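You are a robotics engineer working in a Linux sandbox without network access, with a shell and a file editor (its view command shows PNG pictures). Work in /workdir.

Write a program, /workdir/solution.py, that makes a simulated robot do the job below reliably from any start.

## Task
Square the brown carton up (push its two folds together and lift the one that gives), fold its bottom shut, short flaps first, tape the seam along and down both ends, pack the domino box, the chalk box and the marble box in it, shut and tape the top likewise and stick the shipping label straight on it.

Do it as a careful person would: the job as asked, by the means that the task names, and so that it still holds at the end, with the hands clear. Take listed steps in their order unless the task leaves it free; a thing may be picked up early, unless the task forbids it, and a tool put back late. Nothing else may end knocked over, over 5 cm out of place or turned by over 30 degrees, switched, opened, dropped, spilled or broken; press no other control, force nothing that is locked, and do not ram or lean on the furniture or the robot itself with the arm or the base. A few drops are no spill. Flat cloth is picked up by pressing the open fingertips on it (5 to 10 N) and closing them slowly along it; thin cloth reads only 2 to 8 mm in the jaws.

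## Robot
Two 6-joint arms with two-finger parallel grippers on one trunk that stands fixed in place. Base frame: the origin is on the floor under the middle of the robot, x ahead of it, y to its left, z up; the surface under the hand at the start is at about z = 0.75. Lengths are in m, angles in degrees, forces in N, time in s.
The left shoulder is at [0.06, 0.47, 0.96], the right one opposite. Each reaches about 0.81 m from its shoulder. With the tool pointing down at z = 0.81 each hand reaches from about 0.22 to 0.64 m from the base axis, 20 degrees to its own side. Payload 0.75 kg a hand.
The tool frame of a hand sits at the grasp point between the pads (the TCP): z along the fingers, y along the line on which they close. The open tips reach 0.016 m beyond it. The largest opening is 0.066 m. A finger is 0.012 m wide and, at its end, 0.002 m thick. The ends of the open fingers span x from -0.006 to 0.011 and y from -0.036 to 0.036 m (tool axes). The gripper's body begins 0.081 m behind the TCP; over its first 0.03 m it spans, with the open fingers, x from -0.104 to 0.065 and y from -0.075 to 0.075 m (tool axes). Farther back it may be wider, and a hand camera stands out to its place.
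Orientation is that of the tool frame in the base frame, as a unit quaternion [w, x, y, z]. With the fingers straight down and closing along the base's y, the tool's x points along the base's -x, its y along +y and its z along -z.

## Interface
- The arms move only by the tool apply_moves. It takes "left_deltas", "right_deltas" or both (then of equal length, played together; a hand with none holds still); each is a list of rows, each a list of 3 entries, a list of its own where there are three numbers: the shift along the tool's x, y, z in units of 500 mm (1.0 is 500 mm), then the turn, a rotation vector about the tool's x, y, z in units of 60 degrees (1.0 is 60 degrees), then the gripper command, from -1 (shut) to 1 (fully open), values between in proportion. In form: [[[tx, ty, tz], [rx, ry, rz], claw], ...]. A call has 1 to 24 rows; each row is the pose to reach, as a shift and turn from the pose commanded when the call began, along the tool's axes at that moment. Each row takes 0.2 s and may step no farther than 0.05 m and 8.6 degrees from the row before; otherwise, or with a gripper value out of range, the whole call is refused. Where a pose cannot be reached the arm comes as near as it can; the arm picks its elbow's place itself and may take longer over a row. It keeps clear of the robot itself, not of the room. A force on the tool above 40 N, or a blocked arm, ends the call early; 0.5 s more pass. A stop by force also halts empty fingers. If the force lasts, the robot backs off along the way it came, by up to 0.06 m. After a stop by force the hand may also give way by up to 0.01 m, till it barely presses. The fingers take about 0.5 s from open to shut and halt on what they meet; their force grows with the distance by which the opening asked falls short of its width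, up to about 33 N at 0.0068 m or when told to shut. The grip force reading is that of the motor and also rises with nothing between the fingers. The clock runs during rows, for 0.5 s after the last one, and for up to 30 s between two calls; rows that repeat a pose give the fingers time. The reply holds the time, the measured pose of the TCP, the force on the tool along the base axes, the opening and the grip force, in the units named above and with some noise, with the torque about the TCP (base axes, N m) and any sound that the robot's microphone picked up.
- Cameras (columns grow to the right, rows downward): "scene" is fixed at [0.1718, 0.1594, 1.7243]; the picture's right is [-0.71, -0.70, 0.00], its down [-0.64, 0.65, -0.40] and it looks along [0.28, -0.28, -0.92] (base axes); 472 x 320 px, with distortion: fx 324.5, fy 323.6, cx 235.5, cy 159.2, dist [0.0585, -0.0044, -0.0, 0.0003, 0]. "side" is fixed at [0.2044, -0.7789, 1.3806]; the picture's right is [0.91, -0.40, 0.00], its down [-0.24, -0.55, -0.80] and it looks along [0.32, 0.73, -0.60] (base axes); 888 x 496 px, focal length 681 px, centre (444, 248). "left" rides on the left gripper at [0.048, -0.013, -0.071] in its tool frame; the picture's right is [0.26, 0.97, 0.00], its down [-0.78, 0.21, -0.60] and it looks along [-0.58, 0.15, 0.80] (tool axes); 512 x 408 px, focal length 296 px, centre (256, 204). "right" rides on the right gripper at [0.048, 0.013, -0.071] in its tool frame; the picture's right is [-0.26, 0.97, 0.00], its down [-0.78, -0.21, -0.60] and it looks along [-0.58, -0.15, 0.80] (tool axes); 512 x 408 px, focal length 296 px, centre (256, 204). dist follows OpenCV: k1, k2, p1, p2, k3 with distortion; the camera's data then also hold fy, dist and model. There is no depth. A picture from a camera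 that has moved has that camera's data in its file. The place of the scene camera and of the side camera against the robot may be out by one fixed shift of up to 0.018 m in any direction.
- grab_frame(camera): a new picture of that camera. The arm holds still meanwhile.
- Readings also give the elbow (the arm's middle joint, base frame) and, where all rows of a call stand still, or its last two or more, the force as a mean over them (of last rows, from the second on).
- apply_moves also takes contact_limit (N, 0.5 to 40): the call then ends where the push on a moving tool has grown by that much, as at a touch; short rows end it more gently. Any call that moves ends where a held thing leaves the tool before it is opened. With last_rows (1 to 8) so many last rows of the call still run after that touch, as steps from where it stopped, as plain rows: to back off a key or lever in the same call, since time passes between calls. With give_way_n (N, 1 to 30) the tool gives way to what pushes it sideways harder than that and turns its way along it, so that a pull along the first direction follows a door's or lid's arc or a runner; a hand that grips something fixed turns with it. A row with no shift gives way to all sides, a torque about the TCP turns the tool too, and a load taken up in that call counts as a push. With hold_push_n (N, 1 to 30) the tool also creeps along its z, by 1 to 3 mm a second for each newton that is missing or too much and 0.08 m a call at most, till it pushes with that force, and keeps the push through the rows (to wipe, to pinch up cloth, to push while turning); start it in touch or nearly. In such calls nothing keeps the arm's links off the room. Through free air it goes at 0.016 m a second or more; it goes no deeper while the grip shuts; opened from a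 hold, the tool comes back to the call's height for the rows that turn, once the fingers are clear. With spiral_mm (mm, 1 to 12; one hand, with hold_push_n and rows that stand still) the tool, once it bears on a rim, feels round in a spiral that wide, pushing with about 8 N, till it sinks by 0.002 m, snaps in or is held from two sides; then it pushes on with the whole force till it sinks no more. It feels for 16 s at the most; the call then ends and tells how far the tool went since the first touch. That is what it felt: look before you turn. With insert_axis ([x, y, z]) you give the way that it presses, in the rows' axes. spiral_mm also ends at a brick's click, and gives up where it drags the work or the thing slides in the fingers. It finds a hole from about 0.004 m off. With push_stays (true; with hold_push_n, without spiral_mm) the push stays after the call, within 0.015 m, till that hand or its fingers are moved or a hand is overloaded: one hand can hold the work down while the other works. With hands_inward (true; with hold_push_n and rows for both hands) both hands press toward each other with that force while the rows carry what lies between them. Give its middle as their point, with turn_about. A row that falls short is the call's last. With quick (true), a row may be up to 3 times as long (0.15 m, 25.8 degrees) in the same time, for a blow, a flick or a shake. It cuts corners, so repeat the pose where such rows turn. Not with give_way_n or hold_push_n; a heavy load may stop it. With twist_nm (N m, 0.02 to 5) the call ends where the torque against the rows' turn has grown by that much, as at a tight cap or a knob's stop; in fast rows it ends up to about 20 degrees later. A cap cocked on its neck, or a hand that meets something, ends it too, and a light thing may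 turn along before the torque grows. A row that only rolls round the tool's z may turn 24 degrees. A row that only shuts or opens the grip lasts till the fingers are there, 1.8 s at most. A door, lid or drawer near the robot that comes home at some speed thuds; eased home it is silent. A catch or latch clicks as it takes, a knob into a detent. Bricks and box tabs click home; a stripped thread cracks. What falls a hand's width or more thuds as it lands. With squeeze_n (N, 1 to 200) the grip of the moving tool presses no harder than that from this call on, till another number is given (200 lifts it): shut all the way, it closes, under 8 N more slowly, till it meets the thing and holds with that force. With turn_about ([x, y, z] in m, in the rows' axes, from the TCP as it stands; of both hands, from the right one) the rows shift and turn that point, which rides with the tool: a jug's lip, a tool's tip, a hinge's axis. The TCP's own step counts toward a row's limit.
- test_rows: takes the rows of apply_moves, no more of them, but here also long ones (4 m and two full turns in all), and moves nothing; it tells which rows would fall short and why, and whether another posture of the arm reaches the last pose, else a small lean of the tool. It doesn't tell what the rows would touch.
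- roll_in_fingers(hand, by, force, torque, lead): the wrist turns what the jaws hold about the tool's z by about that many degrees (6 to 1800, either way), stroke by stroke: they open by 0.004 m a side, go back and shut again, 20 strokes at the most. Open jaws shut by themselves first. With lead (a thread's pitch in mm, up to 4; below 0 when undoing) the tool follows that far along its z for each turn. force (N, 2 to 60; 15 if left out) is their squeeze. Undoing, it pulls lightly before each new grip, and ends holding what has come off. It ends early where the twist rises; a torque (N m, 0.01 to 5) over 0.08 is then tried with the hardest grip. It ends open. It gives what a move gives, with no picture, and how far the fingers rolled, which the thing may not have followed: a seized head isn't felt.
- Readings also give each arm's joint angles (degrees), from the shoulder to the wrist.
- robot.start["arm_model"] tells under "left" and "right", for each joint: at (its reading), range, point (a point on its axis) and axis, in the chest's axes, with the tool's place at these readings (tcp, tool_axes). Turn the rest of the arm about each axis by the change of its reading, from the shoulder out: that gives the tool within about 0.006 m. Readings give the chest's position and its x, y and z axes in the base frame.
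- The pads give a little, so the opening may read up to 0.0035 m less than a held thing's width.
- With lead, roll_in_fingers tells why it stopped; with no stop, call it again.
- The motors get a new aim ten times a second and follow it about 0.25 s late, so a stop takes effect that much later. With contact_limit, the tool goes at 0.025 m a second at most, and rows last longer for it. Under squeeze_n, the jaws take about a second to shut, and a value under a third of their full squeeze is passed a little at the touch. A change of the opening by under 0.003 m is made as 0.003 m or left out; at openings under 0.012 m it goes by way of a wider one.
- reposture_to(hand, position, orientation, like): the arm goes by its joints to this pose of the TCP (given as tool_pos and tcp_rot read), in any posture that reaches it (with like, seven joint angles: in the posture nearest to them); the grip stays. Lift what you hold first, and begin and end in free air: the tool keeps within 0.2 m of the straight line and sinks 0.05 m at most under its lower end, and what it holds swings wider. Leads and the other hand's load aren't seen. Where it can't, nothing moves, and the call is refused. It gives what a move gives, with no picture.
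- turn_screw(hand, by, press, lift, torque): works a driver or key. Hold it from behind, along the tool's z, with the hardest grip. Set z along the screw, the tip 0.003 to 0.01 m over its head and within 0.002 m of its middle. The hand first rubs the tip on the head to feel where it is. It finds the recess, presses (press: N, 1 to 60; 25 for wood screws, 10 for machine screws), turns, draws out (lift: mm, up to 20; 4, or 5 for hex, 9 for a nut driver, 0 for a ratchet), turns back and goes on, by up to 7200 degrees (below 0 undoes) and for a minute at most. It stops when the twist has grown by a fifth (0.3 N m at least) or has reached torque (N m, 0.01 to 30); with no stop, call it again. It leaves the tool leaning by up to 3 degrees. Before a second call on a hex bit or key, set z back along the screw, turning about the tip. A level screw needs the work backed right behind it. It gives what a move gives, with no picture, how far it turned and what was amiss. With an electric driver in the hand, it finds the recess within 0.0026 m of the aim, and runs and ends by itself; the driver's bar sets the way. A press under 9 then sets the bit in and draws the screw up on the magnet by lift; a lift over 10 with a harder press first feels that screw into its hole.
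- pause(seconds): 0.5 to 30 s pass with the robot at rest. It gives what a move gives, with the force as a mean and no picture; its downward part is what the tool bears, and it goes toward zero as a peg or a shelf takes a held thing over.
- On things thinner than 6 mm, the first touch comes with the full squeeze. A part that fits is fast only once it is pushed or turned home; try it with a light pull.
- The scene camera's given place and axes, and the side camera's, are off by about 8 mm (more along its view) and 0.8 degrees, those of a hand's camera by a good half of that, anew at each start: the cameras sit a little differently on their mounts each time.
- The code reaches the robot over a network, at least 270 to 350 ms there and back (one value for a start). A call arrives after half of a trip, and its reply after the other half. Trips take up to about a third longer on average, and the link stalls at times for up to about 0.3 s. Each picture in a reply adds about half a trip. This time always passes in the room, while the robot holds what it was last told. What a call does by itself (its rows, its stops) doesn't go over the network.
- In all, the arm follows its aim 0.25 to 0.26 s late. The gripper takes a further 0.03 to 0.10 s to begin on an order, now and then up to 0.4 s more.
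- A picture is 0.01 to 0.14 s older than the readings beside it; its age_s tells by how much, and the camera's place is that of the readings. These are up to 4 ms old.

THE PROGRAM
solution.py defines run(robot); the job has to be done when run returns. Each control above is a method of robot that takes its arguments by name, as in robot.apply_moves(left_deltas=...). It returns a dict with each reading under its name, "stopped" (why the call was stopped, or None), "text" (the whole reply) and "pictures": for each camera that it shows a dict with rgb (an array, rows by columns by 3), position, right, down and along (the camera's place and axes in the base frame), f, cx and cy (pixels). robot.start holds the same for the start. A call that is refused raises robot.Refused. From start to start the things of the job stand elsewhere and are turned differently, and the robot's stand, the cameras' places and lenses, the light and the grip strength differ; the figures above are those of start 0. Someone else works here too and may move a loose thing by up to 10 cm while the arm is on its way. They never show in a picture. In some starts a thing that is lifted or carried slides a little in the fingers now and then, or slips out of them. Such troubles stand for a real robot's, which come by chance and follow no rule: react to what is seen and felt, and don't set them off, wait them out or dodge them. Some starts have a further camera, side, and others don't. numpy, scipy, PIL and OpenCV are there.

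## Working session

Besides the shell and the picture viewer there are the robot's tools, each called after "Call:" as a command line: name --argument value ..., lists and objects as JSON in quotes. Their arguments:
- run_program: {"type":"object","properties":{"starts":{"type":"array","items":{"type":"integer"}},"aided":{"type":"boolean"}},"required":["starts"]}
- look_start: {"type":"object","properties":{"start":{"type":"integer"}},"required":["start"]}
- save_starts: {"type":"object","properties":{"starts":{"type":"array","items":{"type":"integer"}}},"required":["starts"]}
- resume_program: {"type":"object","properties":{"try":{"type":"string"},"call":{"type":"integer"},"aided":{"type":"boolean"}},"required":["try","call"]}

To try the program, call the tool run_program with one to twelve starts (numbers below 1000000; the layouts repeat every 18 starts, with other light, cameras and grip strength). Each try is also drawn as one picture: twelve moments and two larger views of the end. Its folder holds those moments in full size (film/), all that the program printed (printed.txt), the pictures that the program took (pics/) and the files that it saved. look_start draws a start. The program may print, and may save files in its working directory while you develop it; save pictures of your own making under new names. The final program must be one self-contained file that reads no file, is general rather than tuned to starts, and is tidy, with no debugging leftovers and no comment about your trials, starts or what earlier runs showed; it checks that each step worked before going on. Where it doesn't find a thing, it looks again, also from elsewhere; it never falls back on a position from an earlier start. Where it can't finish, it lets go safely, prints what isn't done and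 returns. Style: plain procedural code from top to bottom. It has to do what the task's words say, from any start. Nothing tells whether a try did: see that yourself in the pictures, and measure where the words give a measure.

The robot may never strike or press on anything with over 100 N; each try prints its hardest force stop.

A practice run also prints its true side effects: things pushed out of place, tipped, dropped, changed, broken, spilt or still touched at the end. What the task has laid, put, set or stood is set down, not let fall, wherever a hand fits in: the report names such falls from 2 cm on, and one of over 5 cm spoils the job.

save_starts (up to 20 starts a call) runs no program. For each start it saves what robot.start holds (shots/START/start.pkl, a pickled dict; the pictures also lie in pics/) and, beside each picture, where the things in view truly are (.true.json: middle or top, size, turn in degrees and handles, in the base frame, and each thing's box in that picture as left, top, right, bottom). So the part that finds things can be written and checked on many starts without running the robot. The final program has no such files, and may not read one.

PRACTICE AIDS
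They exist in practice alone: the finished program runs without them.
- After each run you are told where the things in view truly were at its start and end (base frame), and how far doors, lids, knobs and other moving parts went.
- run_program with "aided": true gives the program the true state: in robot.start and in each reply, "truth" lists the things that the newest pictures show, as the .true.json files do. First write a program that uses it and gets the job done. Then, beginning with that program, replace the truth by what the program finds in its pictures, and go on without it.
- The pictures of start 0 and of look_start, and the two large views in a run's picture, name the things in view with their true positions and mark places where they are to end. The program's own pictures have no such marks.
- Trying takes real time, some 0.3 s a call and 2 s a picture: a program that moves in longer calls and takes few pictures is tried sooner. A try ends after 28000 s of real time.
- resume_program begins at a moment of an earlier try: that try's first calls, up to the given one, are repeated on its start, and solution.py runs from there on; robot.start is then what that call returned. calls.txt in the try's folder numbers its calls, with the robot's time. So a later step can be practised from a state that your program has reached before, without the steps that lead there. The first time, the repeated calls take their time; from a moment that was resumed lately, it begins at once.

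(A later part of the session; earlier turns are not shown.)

```bash
cd /workdir && cat src/f_look.py src/g_square.py src/h_turn.py
```

```text
# ---------------------------------------------------------------- looking

def look(hand, point, far=0.3, lean=30, side=None, without=()):
    """A picture of a point from about `far`, `lean` degrees from straight above it, if given toward `side`."""
    other, boxes = body(OTHER[hand], joints(OTHER[hand])), room(*without)
    mount_p, mount_R = S[hand]['mount']
    options = []
    for slant in range(0, 81, 16):
        for azimuth in range(0, 360 if slant else 1, 30):
            way = heading(azimuth) * sind(slant) + Z * cosd(slant)
            sight = np.linspace(point + way * 0.1, point + way * far, 8)
            price = ((slant - lean) / 30) ** 2 + (0 if side is None else 2 * (1 - heading(azimuth) @ side))
            price += 3 * (apart((sight, np.zeros(8)), other) < 0.05) + 3 * (clearance((sight, 0), boxes) < 0.01)
            for roll in range(0, 360, 40):
                R = axes_zy(-way, heading(roll)) @ turn(X * -12) @ mount_R.T
                for scale in (1, 0.8):
                    target = point + way * far * scale - R @ mount_p, R, 1.0
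                    q = inverse(hand, *target[:2], near=S[hand]['aim'], margin=8)
                    if q is not None and apart(body(hand, q, 1.0), other) > 0.05:
                        options.append((price + 3 * (1 - scale) + 0.1 * effort(q, S[hand]['aim']), target))
    _, way = choose(hand, options, lambda target: [target], boxes, 0.04)
    travel(hand, way[0], 1.0)
    return still_picture(hand)


def still_picture(hand):
    """A picture once the arm has come to rest."""
    call('pause', seconds=0.5)
    return picture(hand)


def find(name):
    """Look for a box, the label or the gun: first where it was last seen, then all over the table."""
    hand = 'right' if name == 'gun' else 'left'
    places = [(hand, S['things'].pop(name)[:3] + Z * 0.04)] if name in S['things'] else []
    places += [(h, np.array([x, -SIDE[h] * y, S['table'] + 0.04])) for h in (hand, OTHER[hand])
               for x, y in ((0.45, 0.35), (0.45, 0.6), (0.45, 0.1), (0.3, 0.3), (0.6, 0.3))]
    shots = []
    for hand, point in places:
        shots.append(look(hand, point, 0.3, 10))
        if locate(name, shots):
            shots.append(look(hand, S['things'][name][:3] + Z * 0.04, 0.24, 20))
            if locate(name, shots[-2:]):
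                return
            del S['things'][name]
    raise Failed(f'the {name} was not found')


def find_large(name, shots, guess, yaws, steps, bare=0.0):
    """Find the flat carton or the stand by their edges, with more pictures if need be."""
    model = model_of(name)
    for hand in (*HANDS, None):
        places = edge_places(best_shots(shots, model(guess), 5), model, guess, yaws, 0.18, 5, bare)
        x, strength, total = best_fit(name, shots, places, steps)
        if strength > 0.8 and total > 150:
            S['things'][name] = x
            return
        if hand:
            shots = shots + [look(hand, guess[:3] + Z * 0.05, 0.4)]
    raise Failed(f'the {name} was not found')


def survey():
    """Calibrate the arms and find all things of the job, and the bare part of the table."""
    shots = calibrate()
    S['table'] += float(np.median([S['things'][name][2] - BOARD - S['table'] for name in TOPS if locate(name, shots)] or [0]))
    bare = cv2.morphologyEx((colour_map(shots, WOOD, S['table']) > 0.4).astype(np.uint8), cv2.MORPH_CLOSE, np.ones((3, 3)))
    S['bare'] = cv2.distanceTransform(bare, cv2.DIST_L2, 3) * CELL
    find_large('stand', shots, np.array([0.7, -0.15, S['table'], 0]), (-8, 0, 8), [0.001, 0.001, 0, 0.4])
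    find_large('carton', shots, np.r_[0.42, -0.18, S['table'] + 0.006, 90, 0, 90, 2, np.zeros(8)], range(48, 136, 6),
               [0.001, 0.001, 0, 0.3] + [0] * 11, 0.085)
    for name in TOPS:
        if name not in S['things']:
            find(name)


def flap_angle(shots, x, k, angles):
    """The angle at which one flap of the carton agrees best with the pictures."""
    steps, scores = [slopes(shot, 1.6) for shot in shots], []
    for angle in angles:
        blocks = moved((np.zeros(3), carton_blocks(np.r_[x[:k], angle, x[k + 1:]])), x[:3], carton_axes(x))[1]
        shape = block_edges(blocks[k - NEAR + 4]), blocks
        found = [edge_strength(shot, step, project(shot, shape[0][in_sight(shot, shape)])) for shot, step in zip(shots, steps)]
        scores.append(sum((strength - 0.6 * seen).sum() for strength, seen in found))
    return angles[int(np.argmax(scores))]


def see_carton(hands=HANDS, flaps=(), shear=False, guesses=(), reach=0.12):
    """Look at the carton and correct its place, the angles of the given flaps and, if asked, that of its walls."""
    model, x = model_of('carton'), S['things']['carton']
    middle = x[:3] + Z * 0.03
    steps = np.r_[0.001, 0.001, 0.0004, 0.4, 0, 0, 0.6 * shear, [1.0 * (k in flaps) for k in range(NEAR, NEAR + 8)]]
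    shots = [look(hand, middle, 0.34, 35, unit([-0.3, -SIDE[hand], 0])) for hand in hands]
    for side in (-X, None, None):
        places = [x, *guesses] + (edge_places(shots, model, x, x[YAW] + np.arange(-18, 19, 6), reach, 3) if reach else [])
        found = best_fit('carton', shots, places, steps)[0]
        for k in flaps:
            found[k] = flap_angle(shots, found, k, np.arange(-72, 112, 3))
        found, strength, total = refine(shots, model, found, steps, others_than('carton'), (1.6, 1.2, 0.9))
        if strength > 0.9 and total > 100:
            S['things']['carton'] = found
            return shots
        shots.append(look(hands[len(shots) % len(hands)], middle, 0.4, 10 * len(shots), side))
    raise Failed('the carton was not seen where it should be')


def still_there(name, hands):
    """Check from where the hands are that a thing has not moved, and correct its place. If it has, find it anew."""
    x, model, shots = S['things'][name], model_of(name), [still_picture(hand) for hand in hands]
    steps = np.r_[0.001, 0.001, 0, 0.4, np.zeros(len(x) - 4)]
    found, strength, _ = best_fit(name, shots, [x], steps)
    rival = best_fit(name, shots, edge_places(shots, model, x, x[YAW] + np.arange(-12, 13, 6), 0.1, 3), steps)[1]
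    near = norm(found[:2] - x[:2]) < 0.008 and abs(found[YAW] - x[YAW]) < 5
    if near and strength > max(0.9 if name == 'carton' else 1.6, 0.85 * rival):
        S['things'][name] = found
        return True
    if name == 'carton':
        see_carton()
    else:
        find(name)
    return False


def approach(hand, options, poses_of):
    """Take a hand to the first pose of the option that suits its arm best; the earlier ones are preferred."""
    option, way = choose(hand, [(0.15 * k, option) for k, option in enumerate(options)], poses_of, room('carton'))
    travel(hand, way[0], poses_of(option)[0][2])
    return option


def reach_for(name, hand, options, poses_of):
    """Take a hand to the first pose of the best (cost, option) pair that `options` gives, with the thing in its place."""
    for _ in range(4):
        option, way = choose(hand, options(), poses_of, room(name))
        make_room(hand, way)
        travel(hand, way[0], poses_of(option)[0][2])
        if still_there(name, [hand]):
            break
    return option


# ---------------------------------------------------------------- squaring the carton up

CORNER = {'left': np.array([-0.003, 0, TIP]), 'right': np.array([0.008, 0, TIP])}      # the tips' edges that face each other


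def work_spot():
    """Where the carton is worked on: clear of the robot's base, and on the table in front of the stand."""
    return np.array([max(0.395, S['things']['stand'][0] - 0.335), -0.16, S['table']])


def lying(foot, yaw, angle):
    """The place of the carton that lies on the long wall whose middle is at `foot`."""
    middle = foot - heading(yaw) * WIDE * cosd(angle) + Z * (CARD + WIDE * sind(angle))
    return np.r_[middle, yaw, 0, 90, angle, np.zeros(8)]


def foot_of(x):
    return np.r_[(x[:3] + heading(x[YAW]) * WIDE * cosd(x[SHEAR]))[:2], S['table']]


def on_fold(hand, foot, yaw, angle, grasp, out=0.0, up=0.0, force=0.0):
    """A hand's pose on its fold of the lying carton. The left one presses along the table, the right one toward it.

    At first the left tip stands on the table and meets the lower layer, while the right one leans over the upper layer."""
    u, (aside, lean, slant, spin) = heading(yaw), grasp
    foot = foot - np.cross(u, Z) * aside
    if hand == 'left':
        lean += (47 - lean) * ramp(angle, 45, 84)
        R = turn(u * -slant * ramp(angle, 84, 45)) @ axes_zx(-Z * cosd(lean) - u * sind(lean), u) @ about_z(spin * ramp(angle, 70, 35))
        point = foot + u * (LONG + out + 0.002 * ramp(angle, 40, 70)) + Z * (0.01 * sind(lean) + 0.003 * ramp(angle, 24, 34) + up)
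        return (*placed(point, R, CORNER[hand]), -1.0, -u * force - Z * 4 * ramp(angle, 30, 20) * (up == 0))
    part, wall = ramp(angle, 30, 70), Z * sind(angle) - u * cosd(angle)
    lean = 8 + 20 * part
    point = foot - u * (LONG + out + 0.009 * part) + wall * 2 * WIDE + Z * (0.001 * part - 0.001 + up)
    push = force * unit(u * LONG - wall * WIDE) - wall * force * ramp(angle, 60, 82) * ramp(angle, 160, 100)
    return (*placed(point, axes_zx(-u * sind(lean) - Z * cosd(lean), u), CORNER[hand]), claw(0.03), push)


def opening(x, angle, plan, **how):
    """Both hands' poses while the carton opens and is steered to the plan's goal, where it lies across the table."""
    goal, grasp = plan
    part = ramp(angle, max(x[SHEAR], 30), 80)
    yaw = x[YAW] + part * (90 - x[YAW])
    fold = (1 - part) * (foot_of(x) + heading(x[YAW]) * (LONG + 0.005)) + part * (goal + Y * LONG)
    return {hand: on_fold(hand, fold - heading(yaw) * LONG, yaw, angle, grasp, **how) for hand in HANDS}


def ready(x, plan, up):
    """Both hands' poses beside the folds."""
    return dict(left=opening(x, x[SHEAR], plan, up=up)['left'], right=opening(x, x[SHEAR], plan, up=up, out=0.011)['right'])


def plan_opening(x):
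    """Where to take the carton and how to set the left hand on it; and the arms' first joint angles."""
    boxes, best = room('carton', 'table'), (np.inf, None, None)
    grasps = list(product((0, 0.025, -0.025), (6, 15, 22), (0, 12, 24, 36), (0, 30, -30, 60, -60)))
    goals = [np.array([work_spot()[0] + far, (x[1] + work_spot()[1]) / 2 + aside, S['table']])
             for far in (0.025, -0.005) for aside in (0, 0.025, -0.025, 0.05, -0.05)]
    for goal in goals:
        bent = model_of('carton')(lying(goal, 90, 135))[0].mean(1)
        crowded = 6 * ramp(clearance((bent, 0), boxes), 0.03, -0.01) ** 2 + 8 * norm(goal - goals[0])
        for grasp in grasps:
            price, plan = crowded + np.abs(np.subtract(grasp, [0, 15, 0, 0])) @ [16, 0.03, 0.02, 0.012], (goal, grasp)
            if price < best[0]:
                poses = [ready(x, plan, up) for up in (0.07, 0)]
                poses += [opening(x, angle, plan) for angle in (30, 45, 60, 72, 84)]
                rated = {'left': rate('left', [both['left'] for both in poses], boxes, 0.012),
                         'right': rate('right', [both['right'] for both in poses + [opening(x, 135, plan)]], boxes, 0.012)}
                best = min(best, (price + rated['left'][0] + rated['right'][0], plan, rated), key=lambda entry: entry[0])
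    check(best[1], 'the hands cannot get at the folds of the carton')
    return best[1], {hand: way[0] for hand, (_, way) in best[2].items()}


def overbend(foot, yaw, grasp, start, goal):
    """Bend the walls on past square with the right hand and hold them there, so that they stay square."""
    def bent(angle, force=7.5, **how):
        return dict(right=on_fold('right', foot, yaw, angle, grasp, force=force, **how))

    sweep(bent, start, goal, 4, hold=1)
    call('pause', seconds=8)
    sweep(lambda a: bent(a, 6 * ramp(a, goal - 45, goal), up=0.012 * ramp(a, goal - 10, goal - 40),
                         out=0.012 * ramp(a, goal - 25, goal - 55)), goal, 72, 5)
    shift('right', Z * 0.05)


def open_carton():
    """Push the folds together and lift the right one. False if it stays flat."""
    for _ in range(3):
        x = S['things']['carton']
        plan, first = plan_opening(x)
        for hand in HANDS:
            travel(hand, first[hand], ready(x, plan, 0)[hand][2])
        if still_there('carton', HANDS):
            break
    x = S['things']['carton']
    move(**ready(x, plan, 0.012), step=0.02)
    move(**ready(x, plan, 0), step=0.003, hold=1)

    def holds(angle):
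        """Whether the tips are as far apart as the folds at this angle."""
        left, right = (pose(hand)[0] + pose(hand)[1] @ CORNER[hand] for hand in HANDS)
        return abs(norm(left - right) - 2 * norm(X * LONG + heading(angle) * WIDE)) < 0.007

    first = x[SHEAR]
    for angle, force in ((first, 1), (first, 9), (7, 14), (8, 21), (16, 20), (28, 15)):
        move(**opening(x, max(angle, first), plan, force=force), step=0.003, hold=1)
        if force > 1 and not holds(max(angle, first)):
            move(**opening(x, first, plan, force=5), step=0.008)
            move(**opening(x, first, plan, out=0.008, up=0.005), step=0.006)
            move(**ready(x, plan, 0.07))
            return False
    sweep(lambda angle: opening(x, angle, plan, force=14 - 8 * ramp(angle, 35, 80)), max(28, first), 84, 3, hold=1)
    S['things']['carton'] = lying(plan[0], 90, 90)
    shift('left', Y * 0.012 + Z * 0.02, step=0.008)
    shift('left', Y * 0.07 + Z * 0.17)
    overbend(plan[0], 90, plan[1], 84, 135)
    return True


def square_up():
    for _ in range(4):
        open_carton()
        x = S['things']['carton']
        see_carton(shear=True, guesses=[lying(foot_of(x), x[YAW], angle) for angle in (2, 20, 40, 60, 76, 104)])
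        x = S['things']['carton']
        if x[SHEAR] > 60:
            return
        S['things']['carton'] = lying(foot_of(x), x[YAW], x[SHEAR] if x[SHEAR] > 8 else 2)
    raise Failed('the carton does not come square')


# ---------------------------------------------------------------- turning the carton

WORK_YAW = -22      # the heading of the seam at the work spot


def upright(closed):
    """The place of the carton at the work spot, with an open end up and the other one open or closed."""
    height = HIGH + (0.002 if closed else FLAP)
    return np.r_[work_spot() + Z * height, WORK_YAW, 0, 0, 90, np.zeros(4), np.full(4, 90 * closed)]


def carton_points(x):
    """Points on the carton's edges, in its own axes."""
    return shape_of(carton_blocks(x))[0][:, 0]


def carrying(x, goal, axes):
    """The carton's middle and axes on a low way to the goal, where it has the given axes."""
    points, spin = carton_points(x), turn_of(axes @ carton_axes(x).T)
    parts = np.linspace(0, 1, int(max(norm(spin) / 6.5, norm(goal[:2] - x[:2]) / 0.02)) + 2)[1:]
    way = []
    for part, lift in [(0, 0.01), (0, 0.022), *((f, 0.035) for f in (0, *parts)), (1, 0.022), (1, 0.012), (1, 0.005), (1, -0.001)]:
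        R = turn(spin * part) @ carton_axes(x)
        way.append((np.r_[x[:2] + part * (goal[:2] - x[:2]), S['table'] + lift - (points @ R[2]).min()], R))
    return way


def carry_carton(goal):
    """Pinch a flap of the carton's working end and stand the carton at the goal. False if it was lost on the way."""
    def pinch(k, side, sense):
        centre, R, _ = carton_blocks(S['things']['carton'])[4 + k - NEAR]
        return centre + R[:, 2] * (FLAP / 2 - 0.018), axes_zy(R[:, 1] * sind(side) - R[:, 2] * cosd(side), R[:, 0] * sense)

    def poses_of(option, every=4):
        x, (p, R) = S['things']['carton'], pinch(*option[1:4])
        at, axes = x[:3] + carton_axes(x) @ p, carton_axes(x) @ R
        axes = axes_zy(axes[:, 2] - Z * option[4], axes[:, 1])
        way = carrying(x, goal, about_z(goal[YAW] + option[0]))
        held = [(c + K @ p, K @ R, -1.0) for c, K in way[::-every][::-1]]
        return [backed((at, axes), 0.06), (at, axes, claw(0.04)), *held, backed(held[-1], 0.05)]

    def options():
        x, found = S['things']['carton'], []
        points, blocks = carton_points(x), carton_blocks(x)
        for half in (0, 180):
            way = carrying(x, goal, about_z(goal[YAW] + half))
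            crowded = 6 * ramp(min(clearance((c + points @ K.T, 0), room('carton', 'table')) for c, K in way), 0.03, -0.01) ** 2
            for k, side, sense, dip in product((NEAR, FAR, LEFT, RIGHT), (0, 25, -25), (1, -1), (0, 0.14)):
                p, R = pinch(k, side, sense)
                free = clearance((p + gripper_points(0.04) @ R.T, 0), blocks[:4 + k - NEAR] + blocks[5 + k - NEAR:])
                if free > 0.008 and (carton_axes(x) @ p)[2] > 0.04 and abs(x[k]) < 20:
                    found.append((crowded + len(way) / 20 + dip, (half, k, side, sense, dip)))
        return found

    poses = poses_of(reach_for('carton', 'right', options, poses_of), 1)
    move(right=poses[0])
    move(right=poses[1], step=0.015, hold=1)
    set_grip('right', -1, hold=4, squeeze_n=200)
    held = 0.001 < gap('right') < 0.008 and follow(right=poses[2:-1], hold=1) and gap('right') > 0.001
    set_grip('right', claw(0.03))
    if held:
        S['things']['carton'] = goal
    move(right=backed(aim('right'), 0.05))
    return held


def stand_on_flaps():
    """Stand the squared carton at the work spot with the end up that faced the robot: its bottom."""
    x = S['things']['carton']
    S['things']['carton'] = np.r_[x[:3], x[YAW] - 180, 0, 90, 180 - x[SHEAR], np.zeros(8)]
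    check(carry_carton(upright(False)), 'lost')
    see_carton(shear=True, flaps=(NEAR, FAR, LEFT, RIGHT))
```

```bash
cd /workdir && cat src/i_fold.py src/j_tape.py dev/dbg.py dev/e45.py dev/e46.py dev/e47.py dev/mk.sh dev/tr.sh
```

```text
# ---------------------------------------------------------------- folding the flaps

FLANK = np.array([0.0075, 0, TIP])      # the lower edge of the fingertips of a leaning hand


def seam():
    """The upright carton's middle, the way along its seam toward the robot, and the way across it to the left."""
    x = S['things']['carton']
    return x[:3], -heading(x[YAW]), heading(x[YAW] + 90)


def outward(k):
    return heading(S['things']['carton'][YAW] + (180, 0, 90, -90)[k - NEAR])


def on_flap(k, angle, far, off=0.002):
    """The point `far` from the fold of a flap that stands at `angle`, and `off` outside its middle plane."""
    out = outward(k)
    hinge = seam()[0] + (out * (WIDE + CARD / 2) + Z * HIGH if k >= LEFT else out * (LONG + CARD / 2) + Z * (HIGH - CARD))
    return hinge + (Z * cosd(angle) - out * sind(angle)) * far + (out * cosd(angle) + Z * sind(angle)) * off


def leaning(near, left):
    """The direction of fingers whose hand leans by these angles toward the carton's near end and to its left."""
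    _, t, w = seam()
    return unit(-t * np.tan(np.radians(near)) - w * np.tan(np.radians(left)) - Z)


def note_flaps(**angles):
    for k, name in enumerate(('near', 'far', 'left', 'right'), NEAR):
        S['things']['carton'][k] = angles.get(name, S['things']['carton'][k])


def on_short_flaps(angle, left=0):
    """The shut left hand on the near flap, and the far finger of the open right hand on the far flap."""
    _, t, w = seam()
    push = {k: -(outward(k) * cosd(angle) + Z * sind(angle)) * 3 * ramp(angle, 0, 30) for k in (NEAR, FAR)}
    near = placed(on_flap(NEAR, angle, 0.056 - 0.016 * ramp(angle, 50, 100)) + w * 0.018, axes_zx(leaning(46, left), -Z), FLANK)
    far = placed(on_flap(FAR, angle, 0.056) + w * 0.018, axes_zy(leaning(-8 - 12 * ramp(angle, 20, 90), -15), t), (0.0025, -0.033, TIP))
    return dict(left=(*near, -1.0, push[NEAR]), right=(*far, 1.0, push[FAR]))


def astride(near, left, up, force=0.0):
    """The open right hand with the tip of its near finger at this place over the middle of the carton's top."""
    middle, t, w = seam()
    point = middle + t * near + w * left + Z * (HIGH + up)
    return (*placed(point, axes_zy(leaning(-20, -15), t), (0.0025, 0.034, TIP)), 1.0, -Z * force)


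def on_left_flap(angle, azimuth, force=5.0):
    """The shut left hand with the flank of its fingers on the edge of the left flap, and at last with their tips on it."""
    _, t, w = seam()
    back, lean, inset = w * cosd(azimuth) + t * sind(azimuth), 90 - 24 * ramp(angle, 45, 80), 0.022 * ramp(angle, 72, 55)
    point = on_flap(LEFT, angle, FLAP - 0.02 * ramp(angle, 70, 88)) + t * (0.087 - 0.012 * ramp(angle, 55, 88))
    R = axes_zx(-back * sind(lean) - Z * cosd(lean), -Z)
    return (*placed(point, R, FLANK + [0.3 * inset, 0, -inset]), -1.0, -force * (Z + w * 0.3 * ramp(angle, 70, 45)))


def on_right_flap(angle, sense, force=3.0):
    """The open right hand with its outer finger on the right flap. The other one comes to stand on the left flap."""
    _, t, w = seam()
    point = on_flap(RIGHT, angle, 0.058 - 0.008 * ramp(angle, 60, 90)) - t * 0.055 - w * 0.018 * sind(max(-angle, 0))
    push = (w * cosd(angle) - Z * sind(angle)) * force * ramp(angle, 0, 30)
    return (*placed(point, axes_zy(leaning(-10, 0), w * sense), (0.0025, -0.026 * sense, TIP)), claw(0.052), push)


def over_seam(azimuth, lean, force=0.0):
    """The left hand with a finger on each of the long flaps, at the near end."""
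    middle, t, w = seam()
    back = t * cosd(azimuth) + w * sind(azimuth)
    R = axes_zx(-back * sind(lean) - Z * cosd(lean), -Z)
    return (*placed(middle + t * 0.082 + Z * (HIGH + 0.002), R, FLANK), claw(0.036 / cosd(azimuth)), -Z * force)


def set_on(hand, target):
    """Lower a hand from above on to what it is to press, and press."""
    move(**{hand: shifted(target, Z * 0.008)}, step=0.02)
    move(**{hand: target[:3]}, step=0.004)
    move(**{hand: target}, hold=2)


def fold_short_flaps():
    """Fold both short flaps in, and keep them down with the right hand."""
    first = min(-15, *S['things']['carton'][NEAR:LEFT] - 12)
    approach('right', [0], lambda _: [shifted(on_short_flaps(first)['right'], Z * 0.04), astride(0.047, 0.01, 0)])
    left = approach('left', (0, 12, 24), lambda left: [shifted(on_short_flaps(first, left)['left'], Z * 0.05 + seam()[1] * 0.02),
                                                       on_short_flaps(50, left)['left'], on_short_flaps(100, left)['left']])
    move(**on_short_flaps(first, left), step=0.02)
    sweep(lambda angle: on_short_flaps(angle, left), first, 100, 4.5, hold=1)
    move(right=astride(0.03, 0.014, 0.0025, 3), step=0.005)
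    move(right=astride(0.047, 0.01, -0.0145, 5.5), step=0.005, hold=1)
    note_flaps(near=90, far=90)
    shift('left', Z * 0.09 + seam()[1] * 0.07)


def fold_long_flaps():
    """Fold the left flap and then the right one over the short ones. The left hand stays on both."""
    first = S['things']['carton'][LEFT]
    azimuth = approach('left', (33, 20, 8), lambda azimuth: [shifted(on_left_flap(first, azimuth), Z * 0.04)]
                       + [on_left_flap(angle, azimuth) for angle in (first, 45, 70, 90)])
    set_on('left', on_left_flap(first, azimuth, 3))
    sweep(lambda angle: dict(left=on_left_flap(angle, azimuth)), first, 55, 4, hold=1)
    move(right=astride(0.04, 0.002, 0.05), step=0.01)
    move(right=astride(0.02, 0, 0.11))
    sweep(lambda angle: dict(left=on_left_flap(angle, azimuth, 5 + 6 * ramp(angle, 70, 90))), 55, 90, 3, hold=1)
    note_flaps(left=90)
    first = S['things']['carton'][RIGHT] - 16
    sense = approach('right', (1, -1), lambda sense: [shifted(on_right_flap(first, sense), Z * 0.05), on_right_flap(90, sense)])
    move(right=on_right_flap(first, sense), step=0.015)
    sweep(lambda angle: dict(right=on_right_flap(angle, sense, 3 + 9 * ramp(angle, 75, 90))), first, 90, 4.5, hold=1)
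    note_flaps(right=90)
    shift('left', Z * 0.05)
    option = approach('left', product((35, 20, 48), (45, 35, 55)), lambda option: [shifted(over_seam(*option), Z * 0.04), over_seam(*option)])
    set_on('left', over_seam(*option, 12))
    shift('right', Z * 0.1)


# ---------------------------------------------------------------- taping

GRIP = np.array([-0.083, -0.0255, 0.023])       # where the lying gun is gripped
NOSE = np.array([0.104, -0.067, 0])             # the corner on which it is tipped up
GUN_MIDDLE = np.array([-0.01, -0.017, 0.029])
GUN_WAY = [np.array(q, float) for q in ((-10, -12, 122, 90, 55, 130), (0, -12, 102, 0, 16, 0), (0, -12, 102, 0, -16, 0),
                                        (0, -12, 105, -85, -40, 88))]       # turns the wrist over while the gun hangs
END, TOP = LONG + CARD + 0.012, HIGH + 0.014       # the roller's middle on an end wall and on the top


def gun_axes(tilt, t):
    """The axes of the upright gun whose nose points down and by `tilt` toward t, the way that it tapes."""
    return axes_zx(np.cross(Z, t), t * sind(tilt) - Z * cosd(tilt))


def hold_gun(p, R):
    """Note the gun's place in the right hand."""
    S['right'].update(held=(p, R), point=p + R @ ROLLER, load=p + SHAPES['gun'][0][::3, 0] @ R.T)


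def with_gun(spot, point, axes):
    """The right hand's pose that brings a spot of the gun to a point."""
    p, R = S['right']['held']
    return (*placed(point, axes @ R.T, p + R @ spot), -1.0)


def tipping(x, roll, swing):
    """The right hand's poses from the gun lying at x to the gun in the air. It is too heavy to be lifted level."""
    flat, t = about_z(x[YAW]), heading(x[YAW] + 180 - swing)
    first, last, nose = flat @ turn(X * roll), gun_axes(-62, t), x[:3] + flat @ NOSE
    poses = [with_gun(GRIP, x[:3] + flat @ GRIP, first)]
    for _, axes in between((nose, first), (nose, last), 16):
        poses.append(with_gun(NOSE, nose + Z * 0.01 * np.sqrt(1 - axes[2, 2] ** 2), axes))
    return poses + between(poses[-1], with_gun(NOSE, nose + Z * 0.15, gun_axes(-72, t)), 6)


def take_gun():
    """Pick the gun up and bring it over the table's far side. Gives where it lay and how it was taken."""
    def poses_of(option):
        poses = tipping(S['things']['gun'], *option)
        return [backed(poses[0], 0.1, 0.05)] + poses[::2]

    flipped = np.diag([1.0, -1, -1])
    S['right']['held'] = -flipped @ GRIP, flipped
    options = [(abs(roll) / 20 + abs(swing - 30) / 60, (roll, swing)) for roll in (0, 6, 11) for swing in (0, 15, 30, 45)]
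    option = reach_for('gun', 'right', lambda: options, poses_of)
    move(right=poses_of(option)[0])
    x = S['things'].pop('gun')
    poses = tipping(x, *option)
    move(right=(*poses[0][:2], claw(0.05)), step=0.02, hold=1)
    set_grip('right', -1, hold=4, squeeze_n=200)
    check(0.015 < gap('right') < 0.028, 'the gun was missed')
    hold_gun(*S['right']['held'])
    follow(right=poses[1:17])
    S['right']['weight'] = Z * 4.5, flipped @ (GUN_MIDDLE - GRIP)
    follow(right=poses[17:])
    swing_joints('right', GUN_WAY)
    return x, option


def put_gun_back(x, option):
    swing_joints('right', GUN_WAY[::-1])
    poses = tipping(x, *option)[::-1]
    swing_joints('right', [inverse('right', *poses[0][:2], near=GUN_WAY[0])])
    follow(right=poses[1:7])
    empty('right')
    follow(right=poses[7:], hold=1)
    set_grip('right', claw(0.05), hold=3)
    S['things']['gun'] = x
    move(right=backed(poses[-1], 0.1, 0.05))


def rolling(near, up, tilt, push=0 * Z):
    """The right hand's pose with the gun's roller at this place from the carton's middle."""
    middle, t, _ = seam()
    return (*with_gun(ROLLER, middle + t * near + Z * up, gun_axes(tilt, t)), push)


def beside_seam(near, left, force=0.0):
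    """The shut left hand on the left flap, clear of the gun's way."""
    middle, _, w = seam()
    return (*placed(middle + w * 0.06 + Z * (HIGH + 0.002), axes_zx(leaning(near, left), -Z), FLANK), -1.0, -Z * force)


def lay_tape():
    """Roll the tape up the far end, along the seam and down the near end, and cut it."""
    _, t, w = seam()
    swing_joints('right', [inverse('right', *rolling(-END - 0.025, 0.13, 10)[:2], near=GUN_WAY[-1])])
    move(right=rolling(-END - 0.012, 0, 14), step=0.02, hold=1)
    move(right=rolling(-END, 0, 14, t * 8), step=0.003, hold=2)
    S['snapped'] = False
    move(right=rolling(-END, TOP - 0.012, 14, t * 8), step=0.006)
    for target in (rolling(-END + 0.004, TOP + 0.006, 14, t * 6), rolling(-END + 0.034, TOP + 0.003, 12),
                   rolling(-END + 0.034, TOP, 8, -Z * 7)):
        move(right=target, step=0.004)
    move(right=rolling(-0.01, TOP, -22, -Z * 8), step=0.008)
    shift('left', Z * 0.04 + w * 0.03)
    option = approach('left', ((10, 48), (22, 48), (34, 48), (-5, 48), (34, 56)),
                      lambda option: [shifted(beside_seam(*option), Z * 0.04 + w * 0.03), beside_seam(*option)])
    set_on('left', beside_seam(*option, 12))
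    move(right=rolling(0.06, TOP, -45, -Z * 9), step=0.008)
    move(right=rolling(END - 0.012, TOP, -56, -Z * 8), step=0.008, hold=1)
    move(right=rolling(END + 0.008, TOP - 0.004, -54), step=0.004)
    move(right=rolling(END + 0.006, TOP - 0.026, -54), step=0.004)
    move(right=rolling(END, TOP - 0.026, -54, -t * 10), step=0.003)
    move(right=rolling(END, -0.008, -54, -t * 10), step=0.006, hold=1)
    for tilt in (-48, -42, -36, -30, -24):
        if not S['snapped']:
            move(right=rolling(END, -0.008, tilt, -t * 9), step=0.006, hold=1)
    move(right=rolling(END + 0.03, 0, -30), step=0.006, hold=1)
    check(S['snapped'], 'the tape is not cut')
    shift('left', Z * 0.1 + w * 0.1)
    move(right=rolling(END + 0.01, 0.12, -25))
    park('left')


def close_end():
    """Fold the carton's upper end shut and tape it."""
    fold_short_flaps()
    fold_long_flaps()
    taken = take_gun()
    lay_tape()
    put_gun_back(*taken)


# ---- dev only
import pickle, os, time, traceback
np.set_printoptions(precision=4, suppress=True, linewidth=170)
DBG={'n':0,'T':{},'now':{},'quiet':False}
START=int(os.getcwd().split('start')[-1]) if 'start' in os.getcwd() else -1
def A(*v): return np.array(v,float)
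_call=call; _picture=picture
def call(name,**kw):
    r=_call(name,**kw); DBG['n']+=1
    if r.get('truth'):
        DBG['now']={t['name']:t for t in r['truth']}; DBG['T'].update(DBG['now'])
    if 'time' in r:
        extra=[l for l in r['text'].split('\n') if not l.startswith(('time','left_','right_','chest','left joints','right joints','stops so far'))]
        if extra and not DBG['quiet']: print('   >>',DBG['n'],[e[:150] for e in extra])
        with open('trace.txt','a') as f:
            where='>'.join(x.name for x in traceback.extract_stack()[:-1] if x.filename.endswith('solution.py') and x.name not in('run','stages','move','swing_joints','play','follow','<module>','call'))
            if extra: f.write('      >> %s %s\n'%([e[:200] for e in extra],[np.round(joints(h)).astype(int).tolist() for h in HANDS]))
            f.write('%d t=%.0f %s %s | %s\n'%(DBG['n'],r['time'],where,' '.join('%s %s e%s F%s g%.1f'%(h[0].upper(),np.round(pose(h)[0]*1000).astype(int),np.round((pose(h)[0]-aim(h)[0])*1000).astype(int),np.round(r[h+'_wrist_force']).astype(int),gap(h)*1000) for h in HANDS if h+'_deltas' in kw),ctext()+gtext()))
    return r
def picture(hand):
    s=_picture(hand); s['n']=DBG['n']; pickle.dump(dict(s,truth=DBG.get('now'),things=dict(S['things'])),open('shot_%03d.pkl'%DBG['n'],'wb')); return s
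def mark(name):
    open('marks.txt','a').write('%s %d t %.0f cpu %.0f\n'%(name,DBG['n'],S['read']['time'],time.process_time())); pickle.dump(({k:v for k,v in S.items() if k!='robot'},DBG),open(f'state_{name}.pkl','wb'))
def resume(robot,run,name):
    a,b=pickle.load(open(f'/workdir/runs/{run}/state_{name}.pkl','rb')); S.update(snapped=False); S.update(a); DBG.update(b); S['robot']=robot
def ctruth(T=None):
    """front wall centre, axes (u,v,w), theta, flaps from whatever truth parts are listed"""
    T=T or DBG['now']; P={n[13:]:t for n,t in T.items() if n.startswith('brown carton ') and 'pivot' in t}
    w=[P[n]['now'] for n in('left wall','right wall') if n in P]+[180-P[n]['now'] for n in('back wall',) if n in P]
    t=w[0] if w else DBG.get('theta',90); DBG['theta']=t
    e=A(-cosd(t),0,sind(t)); n=A(sind(t),0,cosd(t)); a=A(.11,0,.0015); b=A(-.11,0,.0015); U,V=X,Y
    M={'left wall':(a+.15*e,-V),'right wall':(b,-V),'back wall':(b+.15*e,-V)}
    for end,s in(('bottom',-1),('top',1)):
        M[f'front {end} flap']=(s*.0505*V,-s*U); M[f'back {end} flap']=(b+.15*e+A(.11,0,.00175)+s*.0505*V,s*U)
        M[f'left {end} flap']=(a+.075*e+n*.00175+s*.047*V,-s*e); M[f'right {end} flap']=(b+.075*e-n*.00175+s*.047*V,s*e)
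    ks=[k for k in P if k in M]
    if len(ks)<2: return None
    F=A(1,-1,1); m=np.array([M[k][0]*F for k in ks]); d=np.array([P[k]['pivot'] for k in ks])
    H=(d-d.mean(0)).T@(m-m.mean(0))+0.01*sum(np.outer(P[k]['axis'],M[k][1]*F) for k in ks)
    Uu,_,Vt=np.linalg.svd(H); R=Uu@np.diag([1,1,np.linalg.det(Uu@Vt)])@Vt
    return d.mean(0)-R@m.mean(0),R*F,t,{''.join(x[0] if x not in('back','bottom') else x[:2] for x in k.split()[:2]):P[k]['now'] for k in ks if 'flap' in k}
def ctext(T=None):
    c=ctruth(T)
    if c is None: return ''
    O,R,t,f=c; mid=O+R@A(-.075*cosd(t),0,.075*sind(t)+.0015)
    return 'C%s y%.1f up%s th%.0f %s'%(np.round(mid*1000).astype(int),wrap(yaw_of(R[:,0] if abs(R[2,0])<.7 else R[:,2]),180),np.round(np.degrees(np.arcsin(R[2]))).astype(int),t,' '.join('%s=%.0f'%kv for kv in sorted(f.items()) if abs(kv[1])>2))
def side(): call('grab_frame',camera='side')
def scene(): call('grab_frame',camera='scene')
def gtruth():
    g=DBG['now'].get('red tape gun')
    if not g: return None
    p,R=pose('right'); d=unit(np.array(g['centre'])-g['handles'][0]); z=unit(R[:,2]-d*(d@R[:,2])); a=turn(z*10.3)@d; b=np.cross(-z,a)
    return np.array(g['centre'])+a*.037+b*.009+z*.029,np.column_stack([a,b,-z])
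def gtext():
    g=gtruth()
    if 'gun' in S['things'] or g is None or 'carton' not in S['things']: return ''
    p,R=pose('right'); r=g[0]+g[1]@ROLLER; m,t,w=seam(); c=ctruth()
    if c: m=c[0]+c[1]@A(-.075*cosd(c[2]),0,.075*sind(c[2])+.0015)
    return ' G piv%.0f inp%.0f tool%s carton%s'%(np.degrees(np.arcsin(g[1][:,0]@R[:,2])),np.degrees(np.arcsin(g[1][:,0]@R[:,1])),np.round(R.T@(r-p)*1000).astype(int),np.round(A(t,w,Z)@(r-m)*1000).astype(int))
def rep(tag):
    print(tag,DBG['n'],np.round(S['things']['carton'][:3]*1000),np.round(S['things']['carton'][3:11]),ctext()); mark(tag)
def stages():
    square_up(); rep('square')
    stand_on_flaps(); rep('stand')
    fold_short_flaps(); picture('left'); rep('short')
    fold_long_flaps(); picture('right'); rep('folded')
    taken=take_gun(); S['taken']=taken; picture('right'); rep('gun')
    lay_tape(); rep('taped')
    put_gun_back(*taken); rep('back')
    see_carton(HANDS,(LEFT,RIGHT)); rep('seen')
def run(robot):
    DBG['quiet']=True
    begin(robot); survey(); mark('survey')
    stages()
def stages():
    stand_on_flaps(); rep('stand')
    fold_short_flaps(); picture('left'); rep('short')
    fold_long_flaps(); picture('right'); rep('folded')
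    taken=take_gun(); S['taken']=taken; picture('right'); rep('gun')
    lay_tape(); rep('taped')
    put_gun_back(*taken); rep('back')
    see_carton(HANDS,(LEFT,RIGHT)); rep('seen')
def run(robot):
    resume(robot,'063_start2','square')
    try: stages()
    except Failed as e: print('FAILED',e,[x.name for x in traceback.extract_tb(e.__traceback__)])
def reposture(hand,q):
    arm=S[hand]; reading=q-arm['offset']; p,R=forward(hand,reading); x,y,z,w=Rotation.from_matrix(R).as_quat()
    r=call('reposture_to',hand=hand,position=p.tolist(),orientation=[w,x,y,z],like=np.insert(reading,2,0).tolist())
    arm.update(command=(p,R),aim=q,way=np.zeros(6)); print(r['text'][-300:] if r['stopped'] else '')
def st(tag): print(tag,'t %.1f'%S['read']['time'],*['%s q%s e%s F%s'%(h[0],np.round(joints(h)).astype(int),np.round((pose(h)[0]-aim(h)[0])*1000),S['read'][h+'_wrist_force']) for h in HANDS])
def run(robot):
    resume(robot,'063_start2','square'); park('left')
    P=(A(.33,-.39,S['table']+.016),np.diag([-1.,1,-1]),-1.0)
    approach('right',[0],lambda _:[shifted(P,Z*.2),P]); set_on('right',(*P,-Z*12)); st('press')
    swing_joints('left',[A(0,-12,102,0,16,0)]); st('L moved')
    reposture('left',A(0,-12,102,0,-16,0)); st('L flipped')
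    call('pause',seconds=1); st('pause')
    swing_joints('left',[A(0,-12,102,-40,-40,30)]); st('L moved')
    shift('right',Z*.05,hold=2); st('R up')
    sync('right'); move(right=shifted(P,Z*.02)); set_on('right',(*P,-Z*12)); st('press')
    swing_joints('left',[A(0,-12,102,-40,-18,30)]); reposture('left',A(0,-12,102,-40,18,30)); st('L flipped')
    shift('right',Z*.05,hold=2); st('R up')
    sync('right'); move(right=shifted(P,Z*.02)); set_on('right',(*P,-Z*12)); st('press')
    r=call('apply_moves',left_deltas=[[[0,0,.08*k],[0,0,0],1] for k in range(1,9)]); st('L too far')
    shift('right',Z*.05,hold=2); st('R up')
#!/bin/bash
# mk.sh experiment.py : solution.py = src (without z_) + dbg + experiment
cd /workdir; cat $(ls src/[a-y]*.py) dev/dbg.py dev/$1 > solution.py; python -m py_compile solution.py
#!/bin/bash
# tr.sh run from [to] : trace lines
awk -v a=$2 -v b=${3:-9999} '/^ +>>/{m=$0;next} $1>=a&&$1<=b&&$0!~/still_picture/{if(m)print m; print} {m=""}' /workdir/runs/$1/trace.txt | sed 's/\[ */[/g; s/  */ /g; s/[a-z_]*>\([a-z_]*>[a-z_]*\)/\1/g' | cut -c1-${4:-210}
```

```bash
cd /workdir; cat src/b_calib.py
```

```text
# ---------------------------------------------------------------- cameras and their calibration

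SURVEY = {
    'left': [[67, 0, 110, -21, 75, 52], [67, -5, 112, -21, 53, 111], [38, 30, 58, 7, 93, 89],
             [0, 19, 117, 78, 80, 24], [33, 6, 128, 97, 45, 23], [-9, 8, 131, 79, 69, -12],
             [38, 29, 65, 18, 89, -50], [18, 15, 82, 14, 88, -94], [72, 0, 109, -34, 90, -26]],
    'right': [[39, 21, 68, 5, 102, 79], [56, 8, 102, -24, 70, 96], [53, -16, 121, 26, 43, 61],
              [72, 6, 117, -42, 93, 9], [71, 8, 119, -56, 70, -5], [24, 19, 83, 14, 80, -82],
              [37, 34, 45, 3, 115, -58], [-2, 26, 107, 72, 85, -4], [-19, -6, 133, 56, 65, 3]]}


def begin(robot):
    S.update(robot=robot, read=robot.start, table=0.75, things={}, snapped=False)
    for hand in HANDS:
        p, R = read_pose(hand)
        shot = robot.start['pictures'][hand]
        Rc = Rotation.from_matrix(np.column_stack([shot['right'], shot['down'], shot['along']])).as_matrix()
        S[hand] = dict(offset=np.zeros(6), friction=np.ones(6), grip=1.0,
                       mount=(R.T @ (shot['position'] - p), R.T @ Rc))
    for hand in HANDS:
        empty(hand)
        sync(hand)


def camera_pose(hand, q, mount):
    p, R = forward(hand, q)
    return p + R @ mount[0], R @ mount[1]


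def picture(hand):
    """A picture from a hand, with its camera's calibrated place."""
    shot = call('grab_frame', camera=hand)['pictures'][hand]
    return situated(dict(rgb=np.asarray(shot['rgb'], np.uint8), f=shot['f'], c=np.array([shot['cx'], shot['cy']]) - 0.5,
                         hand=hand, q=read_joints(hand), other=read_joints(OTHER[hand]), gap=gap(hand)))


def situated(shot):
    """Add to a picture where its camera was and which parts of the robot stand in its view."""
    hand, other = shot['hand'], OTHER[shot['hand']]
    q = shot['q'] + S[hand]['offset']
    shot['p'], shot['R'] = camera_pose(hand, q, S[hand]['mount'])
    shot['tool'] = p, R = forward(hand, q)
    finger = np.vstack([FINGER, FINGER_ROOT]) + [0, shot['gap'] / 2, 0]
    elbow, wrist, p2, R2 = links(other, shot['other'] + S[other]['offset'])
    ball = 0.05 * np.vstack([np.eye(3), -np.eye(3)])
    points = p2 + gripper_points(0.05) @ R2.T
    shot['masks'] = [p + finger @ R.T, p + finger * [1, -1, 1] @ R.T, points[:2 * len(FINGER)], points[2 * len(FINGER):],
                     np.vstack([wrist + ball, elbow + ball])]
    shot['masks'] += [at + S[h]['load'] @ axes.T for h, at, axes in ((hand, p, R), (other, p2, R2)) if S[h]['load'] is not None]
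    return shot


def project(shot, points):
    local = (np.asarray(points, float) - shot['p']) @ shot['R']
    return shot['c'] + shot['f'] * local[..., :2] / np.maximum(local[..., 2:], 1e-3)


def rays(shot, pixels):
    flat = (np.asarray(pixels, float) - shot['c']) / shot['f']
    return np.concatenate([flat, np.ones(flat.shape[:-1] + (1,))], -1) @ shot['R'].T


def on_level(shot, pixels, z):
    d = rays(shot, pixels)
    return shot['p'] + d * ((z - shot['p'][2]) / np.minimum(d[..., 2], -1e-3))[..., None]


def feature_tracks(shots):
    """Spots of texture seen in three or more pictures: picture index, spot index, pixel, first guess of the spots."""
    sift = cv2.SIFT_create(2500, contrastThreshold=0.01)
    found = []
    for shot in shots:
        keys, words = sift.detectAndCompute(cv2.cvtColor(shot['rgb'], cv2.COLOR_RGB2GRAY), None)
        pixels = np.array([key.pt for key in keys]) - 0.25
        spots = on_level(shot, pixels, 0.76)
        keep = (spots[:, 0] > 0.15) & (spots[:, 0] < 1.0) & (np.abs(spots[:, 1]) < 0.7)
        found.append((pixels[keep], words[keep], spots[keep]))
    group = {}
    for i, (pa, wa, sa) in enumerate(found):
        for j, (pb, wb, sb) in enumerate(found[:i]):
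            pairs = np.array([(m[0].queryIdx, m[0].trainIdx) for m in cv2.BFMatcher().knnMatch(wa, wb, k=2)
                              if len(m) == 2 and m[0].distance < 0.78 * m[1].distance], int).reshape(-1, 2)
            a, b = pairs.T
            pairs = pairs[(np.linalg.norm(sa[a] - sb[b], axis=1) < 0.13) & (np.linalg.norm(pa[a] - pb[b], axis=1) > 4)]
            if len(pairs) < 12:
                continue
            _, good = cv2.findEssentialMat((pa[pairs[:, 0]] - shots[i]['c']) / shots[i]['f'],
                                           (pb[pairs[:, 1]] - shots[j]['c']) / shots[j]['f'],
                                           np.eye(3), cv2.RANSAC, 0.999, 1 / shots[i]['f'])
            if good is not None and (good > 0).sum() >= 12:
                for a, b in pairs[good.ravel() > 0]:
                    joined = group.get((i, a), {(i, a)}) | group.get((j, b), {(j, b)})
                    group.update({member: joined for member in joined})
    tracks = sorted({tuple(sorted(t)) for t in group.values() if len(t) >= 3 and len({i for i, _ in t}) == len(t)})
    if len(tracks) < 60:
        raise Failed('too little texture on the table to calibrate the arms')
    return (np.array([i for t in tracks for i, _ in t]), np.array([n for n, t in enumerate(tracks) for _ in t]),
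            np.array([found[i][0][k] for t in tracks for i, k in t]),
            np.array([np.median([found[i][2][k] for i, k in t], axis=0) for t in tracks]))


def corrected(hand, x):
    """Joint offsets and camera mount of one hand out of the vector of both hands' corrections."""
    x = x[:12] if hand == 'left' else x[12:]
    return x[:6], (S[hand]['mount'][0] + x[6:9] / 1000, S[hand]['mount'][1] @ turn(x[9:]))


def adjust(shots, tracks):
    """Bundle adjustment of the joint offsets, the camera mounts and the spots."""
    view, spot, pixels, first = tracks
    spread = np.array([2, 1, 1, 4, 2, 4, 5, 5, 5, 0.5, 0.5, 0.5] * 2)
    centre, focal = np.array([s['c'] for s in shots])[view], np.array([s['f'] for s in shots])[view, None]

    def misses(x, spots):
        fixes = {hand: corrected(hand, x) for hand in HANDS}
        places = [camera_pose(s['hand'], s['q'] + fixes[s['hand']][0], fixes[s['hand']][1]) for s in shots]
        local = np.einsum('nij,ni->nj', np.array([R for _, R in places])[view],
                          spots[spot] - np.array([p for p, _ in places])[view])
        return centre + focal * local[:, :2] / local[:, 2:] - pixels

    x, spots = np.zeros(24), first.copy()
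    for k in range(24):
        r = misses(x, spots)
        weight = 2 / np.sqrt(1 + (r ** 2).sum(1) / max(0.7, 30 * 0.75 ** k) ** 2)[:, None, None]
        Jx = np.stack([(misses(x + d, spots) - r) / 1e-4 for d in np.eye(24) * 1e-4], -1) * weight
        Js = np.stack([(misses(x, spots + d) - r) / 1e-6 for d in np.eye(3) * 1e-6], -1) * weight
        hold = 1 / (0.03 if k < 6 else 0.2) ** 2
        D, B, g = np.tile(np.eye(3) * hold, (len(spots), 1, 1)), np.zeros((len(spots), 3, 24)), (spots - first) * hold
        np.add.at(D, spot, np.einsum('nki,nkj->nij', Js, Js))
        np.add.at(B, spot, np.einsum('nki,nkj->nij', Js, Jx))
        np.add.at(g, spot, np.einsum('nki,nk->ni', Js, r * weight[..., 0]))
        D = np.linalg.inv(D)
        A = np.einsum('nki,nkj->ij', Jx, Jx) + np.diag(spread ** -2) - np.einsum('nki,nkj->ij', B, D @ B)
        step = -np.linalg.solve(A, np.einsum('nki,nk->i', Jx, r * weight[..., 0]) + x / spread ** 2
                                - np.einsum('nki,nk->i', D @ B, g))
        x = x + step
        spots = spots - np.einsum('nij,nj->ni', D, g + B @ step)
    if np.median(np.linalg.norm(misses(x, spots), axis=1)) > 1.2:
        raise Failed('the pictures do not agree, so the arms are not calibrated')
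    return x


def calibrate():
    """Look at the table from many sides and work out the true joint angles and camera places."""
    shots, lags = [], {hand: [] for hand in HANDS}
    for k in range(len(SURVEY['left'])):
        play({hand: joint_track(hand, [np.array(SURVEY[hand][k], float)], 1.0, 0.04) for hand in HANDS})
        call('pause', seconds=0.5)
        for hand in HANDS:
            arm = S[hand]
            lags[hand].append((trailing(hand, arm['aim'], arm['way']) - trailing(hand, arm['aim'], 0 * arm['way']),
                               arm['aim'] - joints(hand)))
            shots.append(picture(hand))
    x = adjust(shots, feature_tracks(shots))
    for hand in HANDS:
        arm = S[hand]
        given, short = np.moveaxis(np.array(lags[hand]), 1, 0)
        arm['friction'] = 1 + (given * short).sum(0) / ((given ** 2).sum(0) + 0.4)
        arm['offset'], arm['mount'] = corrected(hand, x)
        arm['aim'] = arm['aim'] + arm['offset']
    return [situated(shot) for shot in shots]
```

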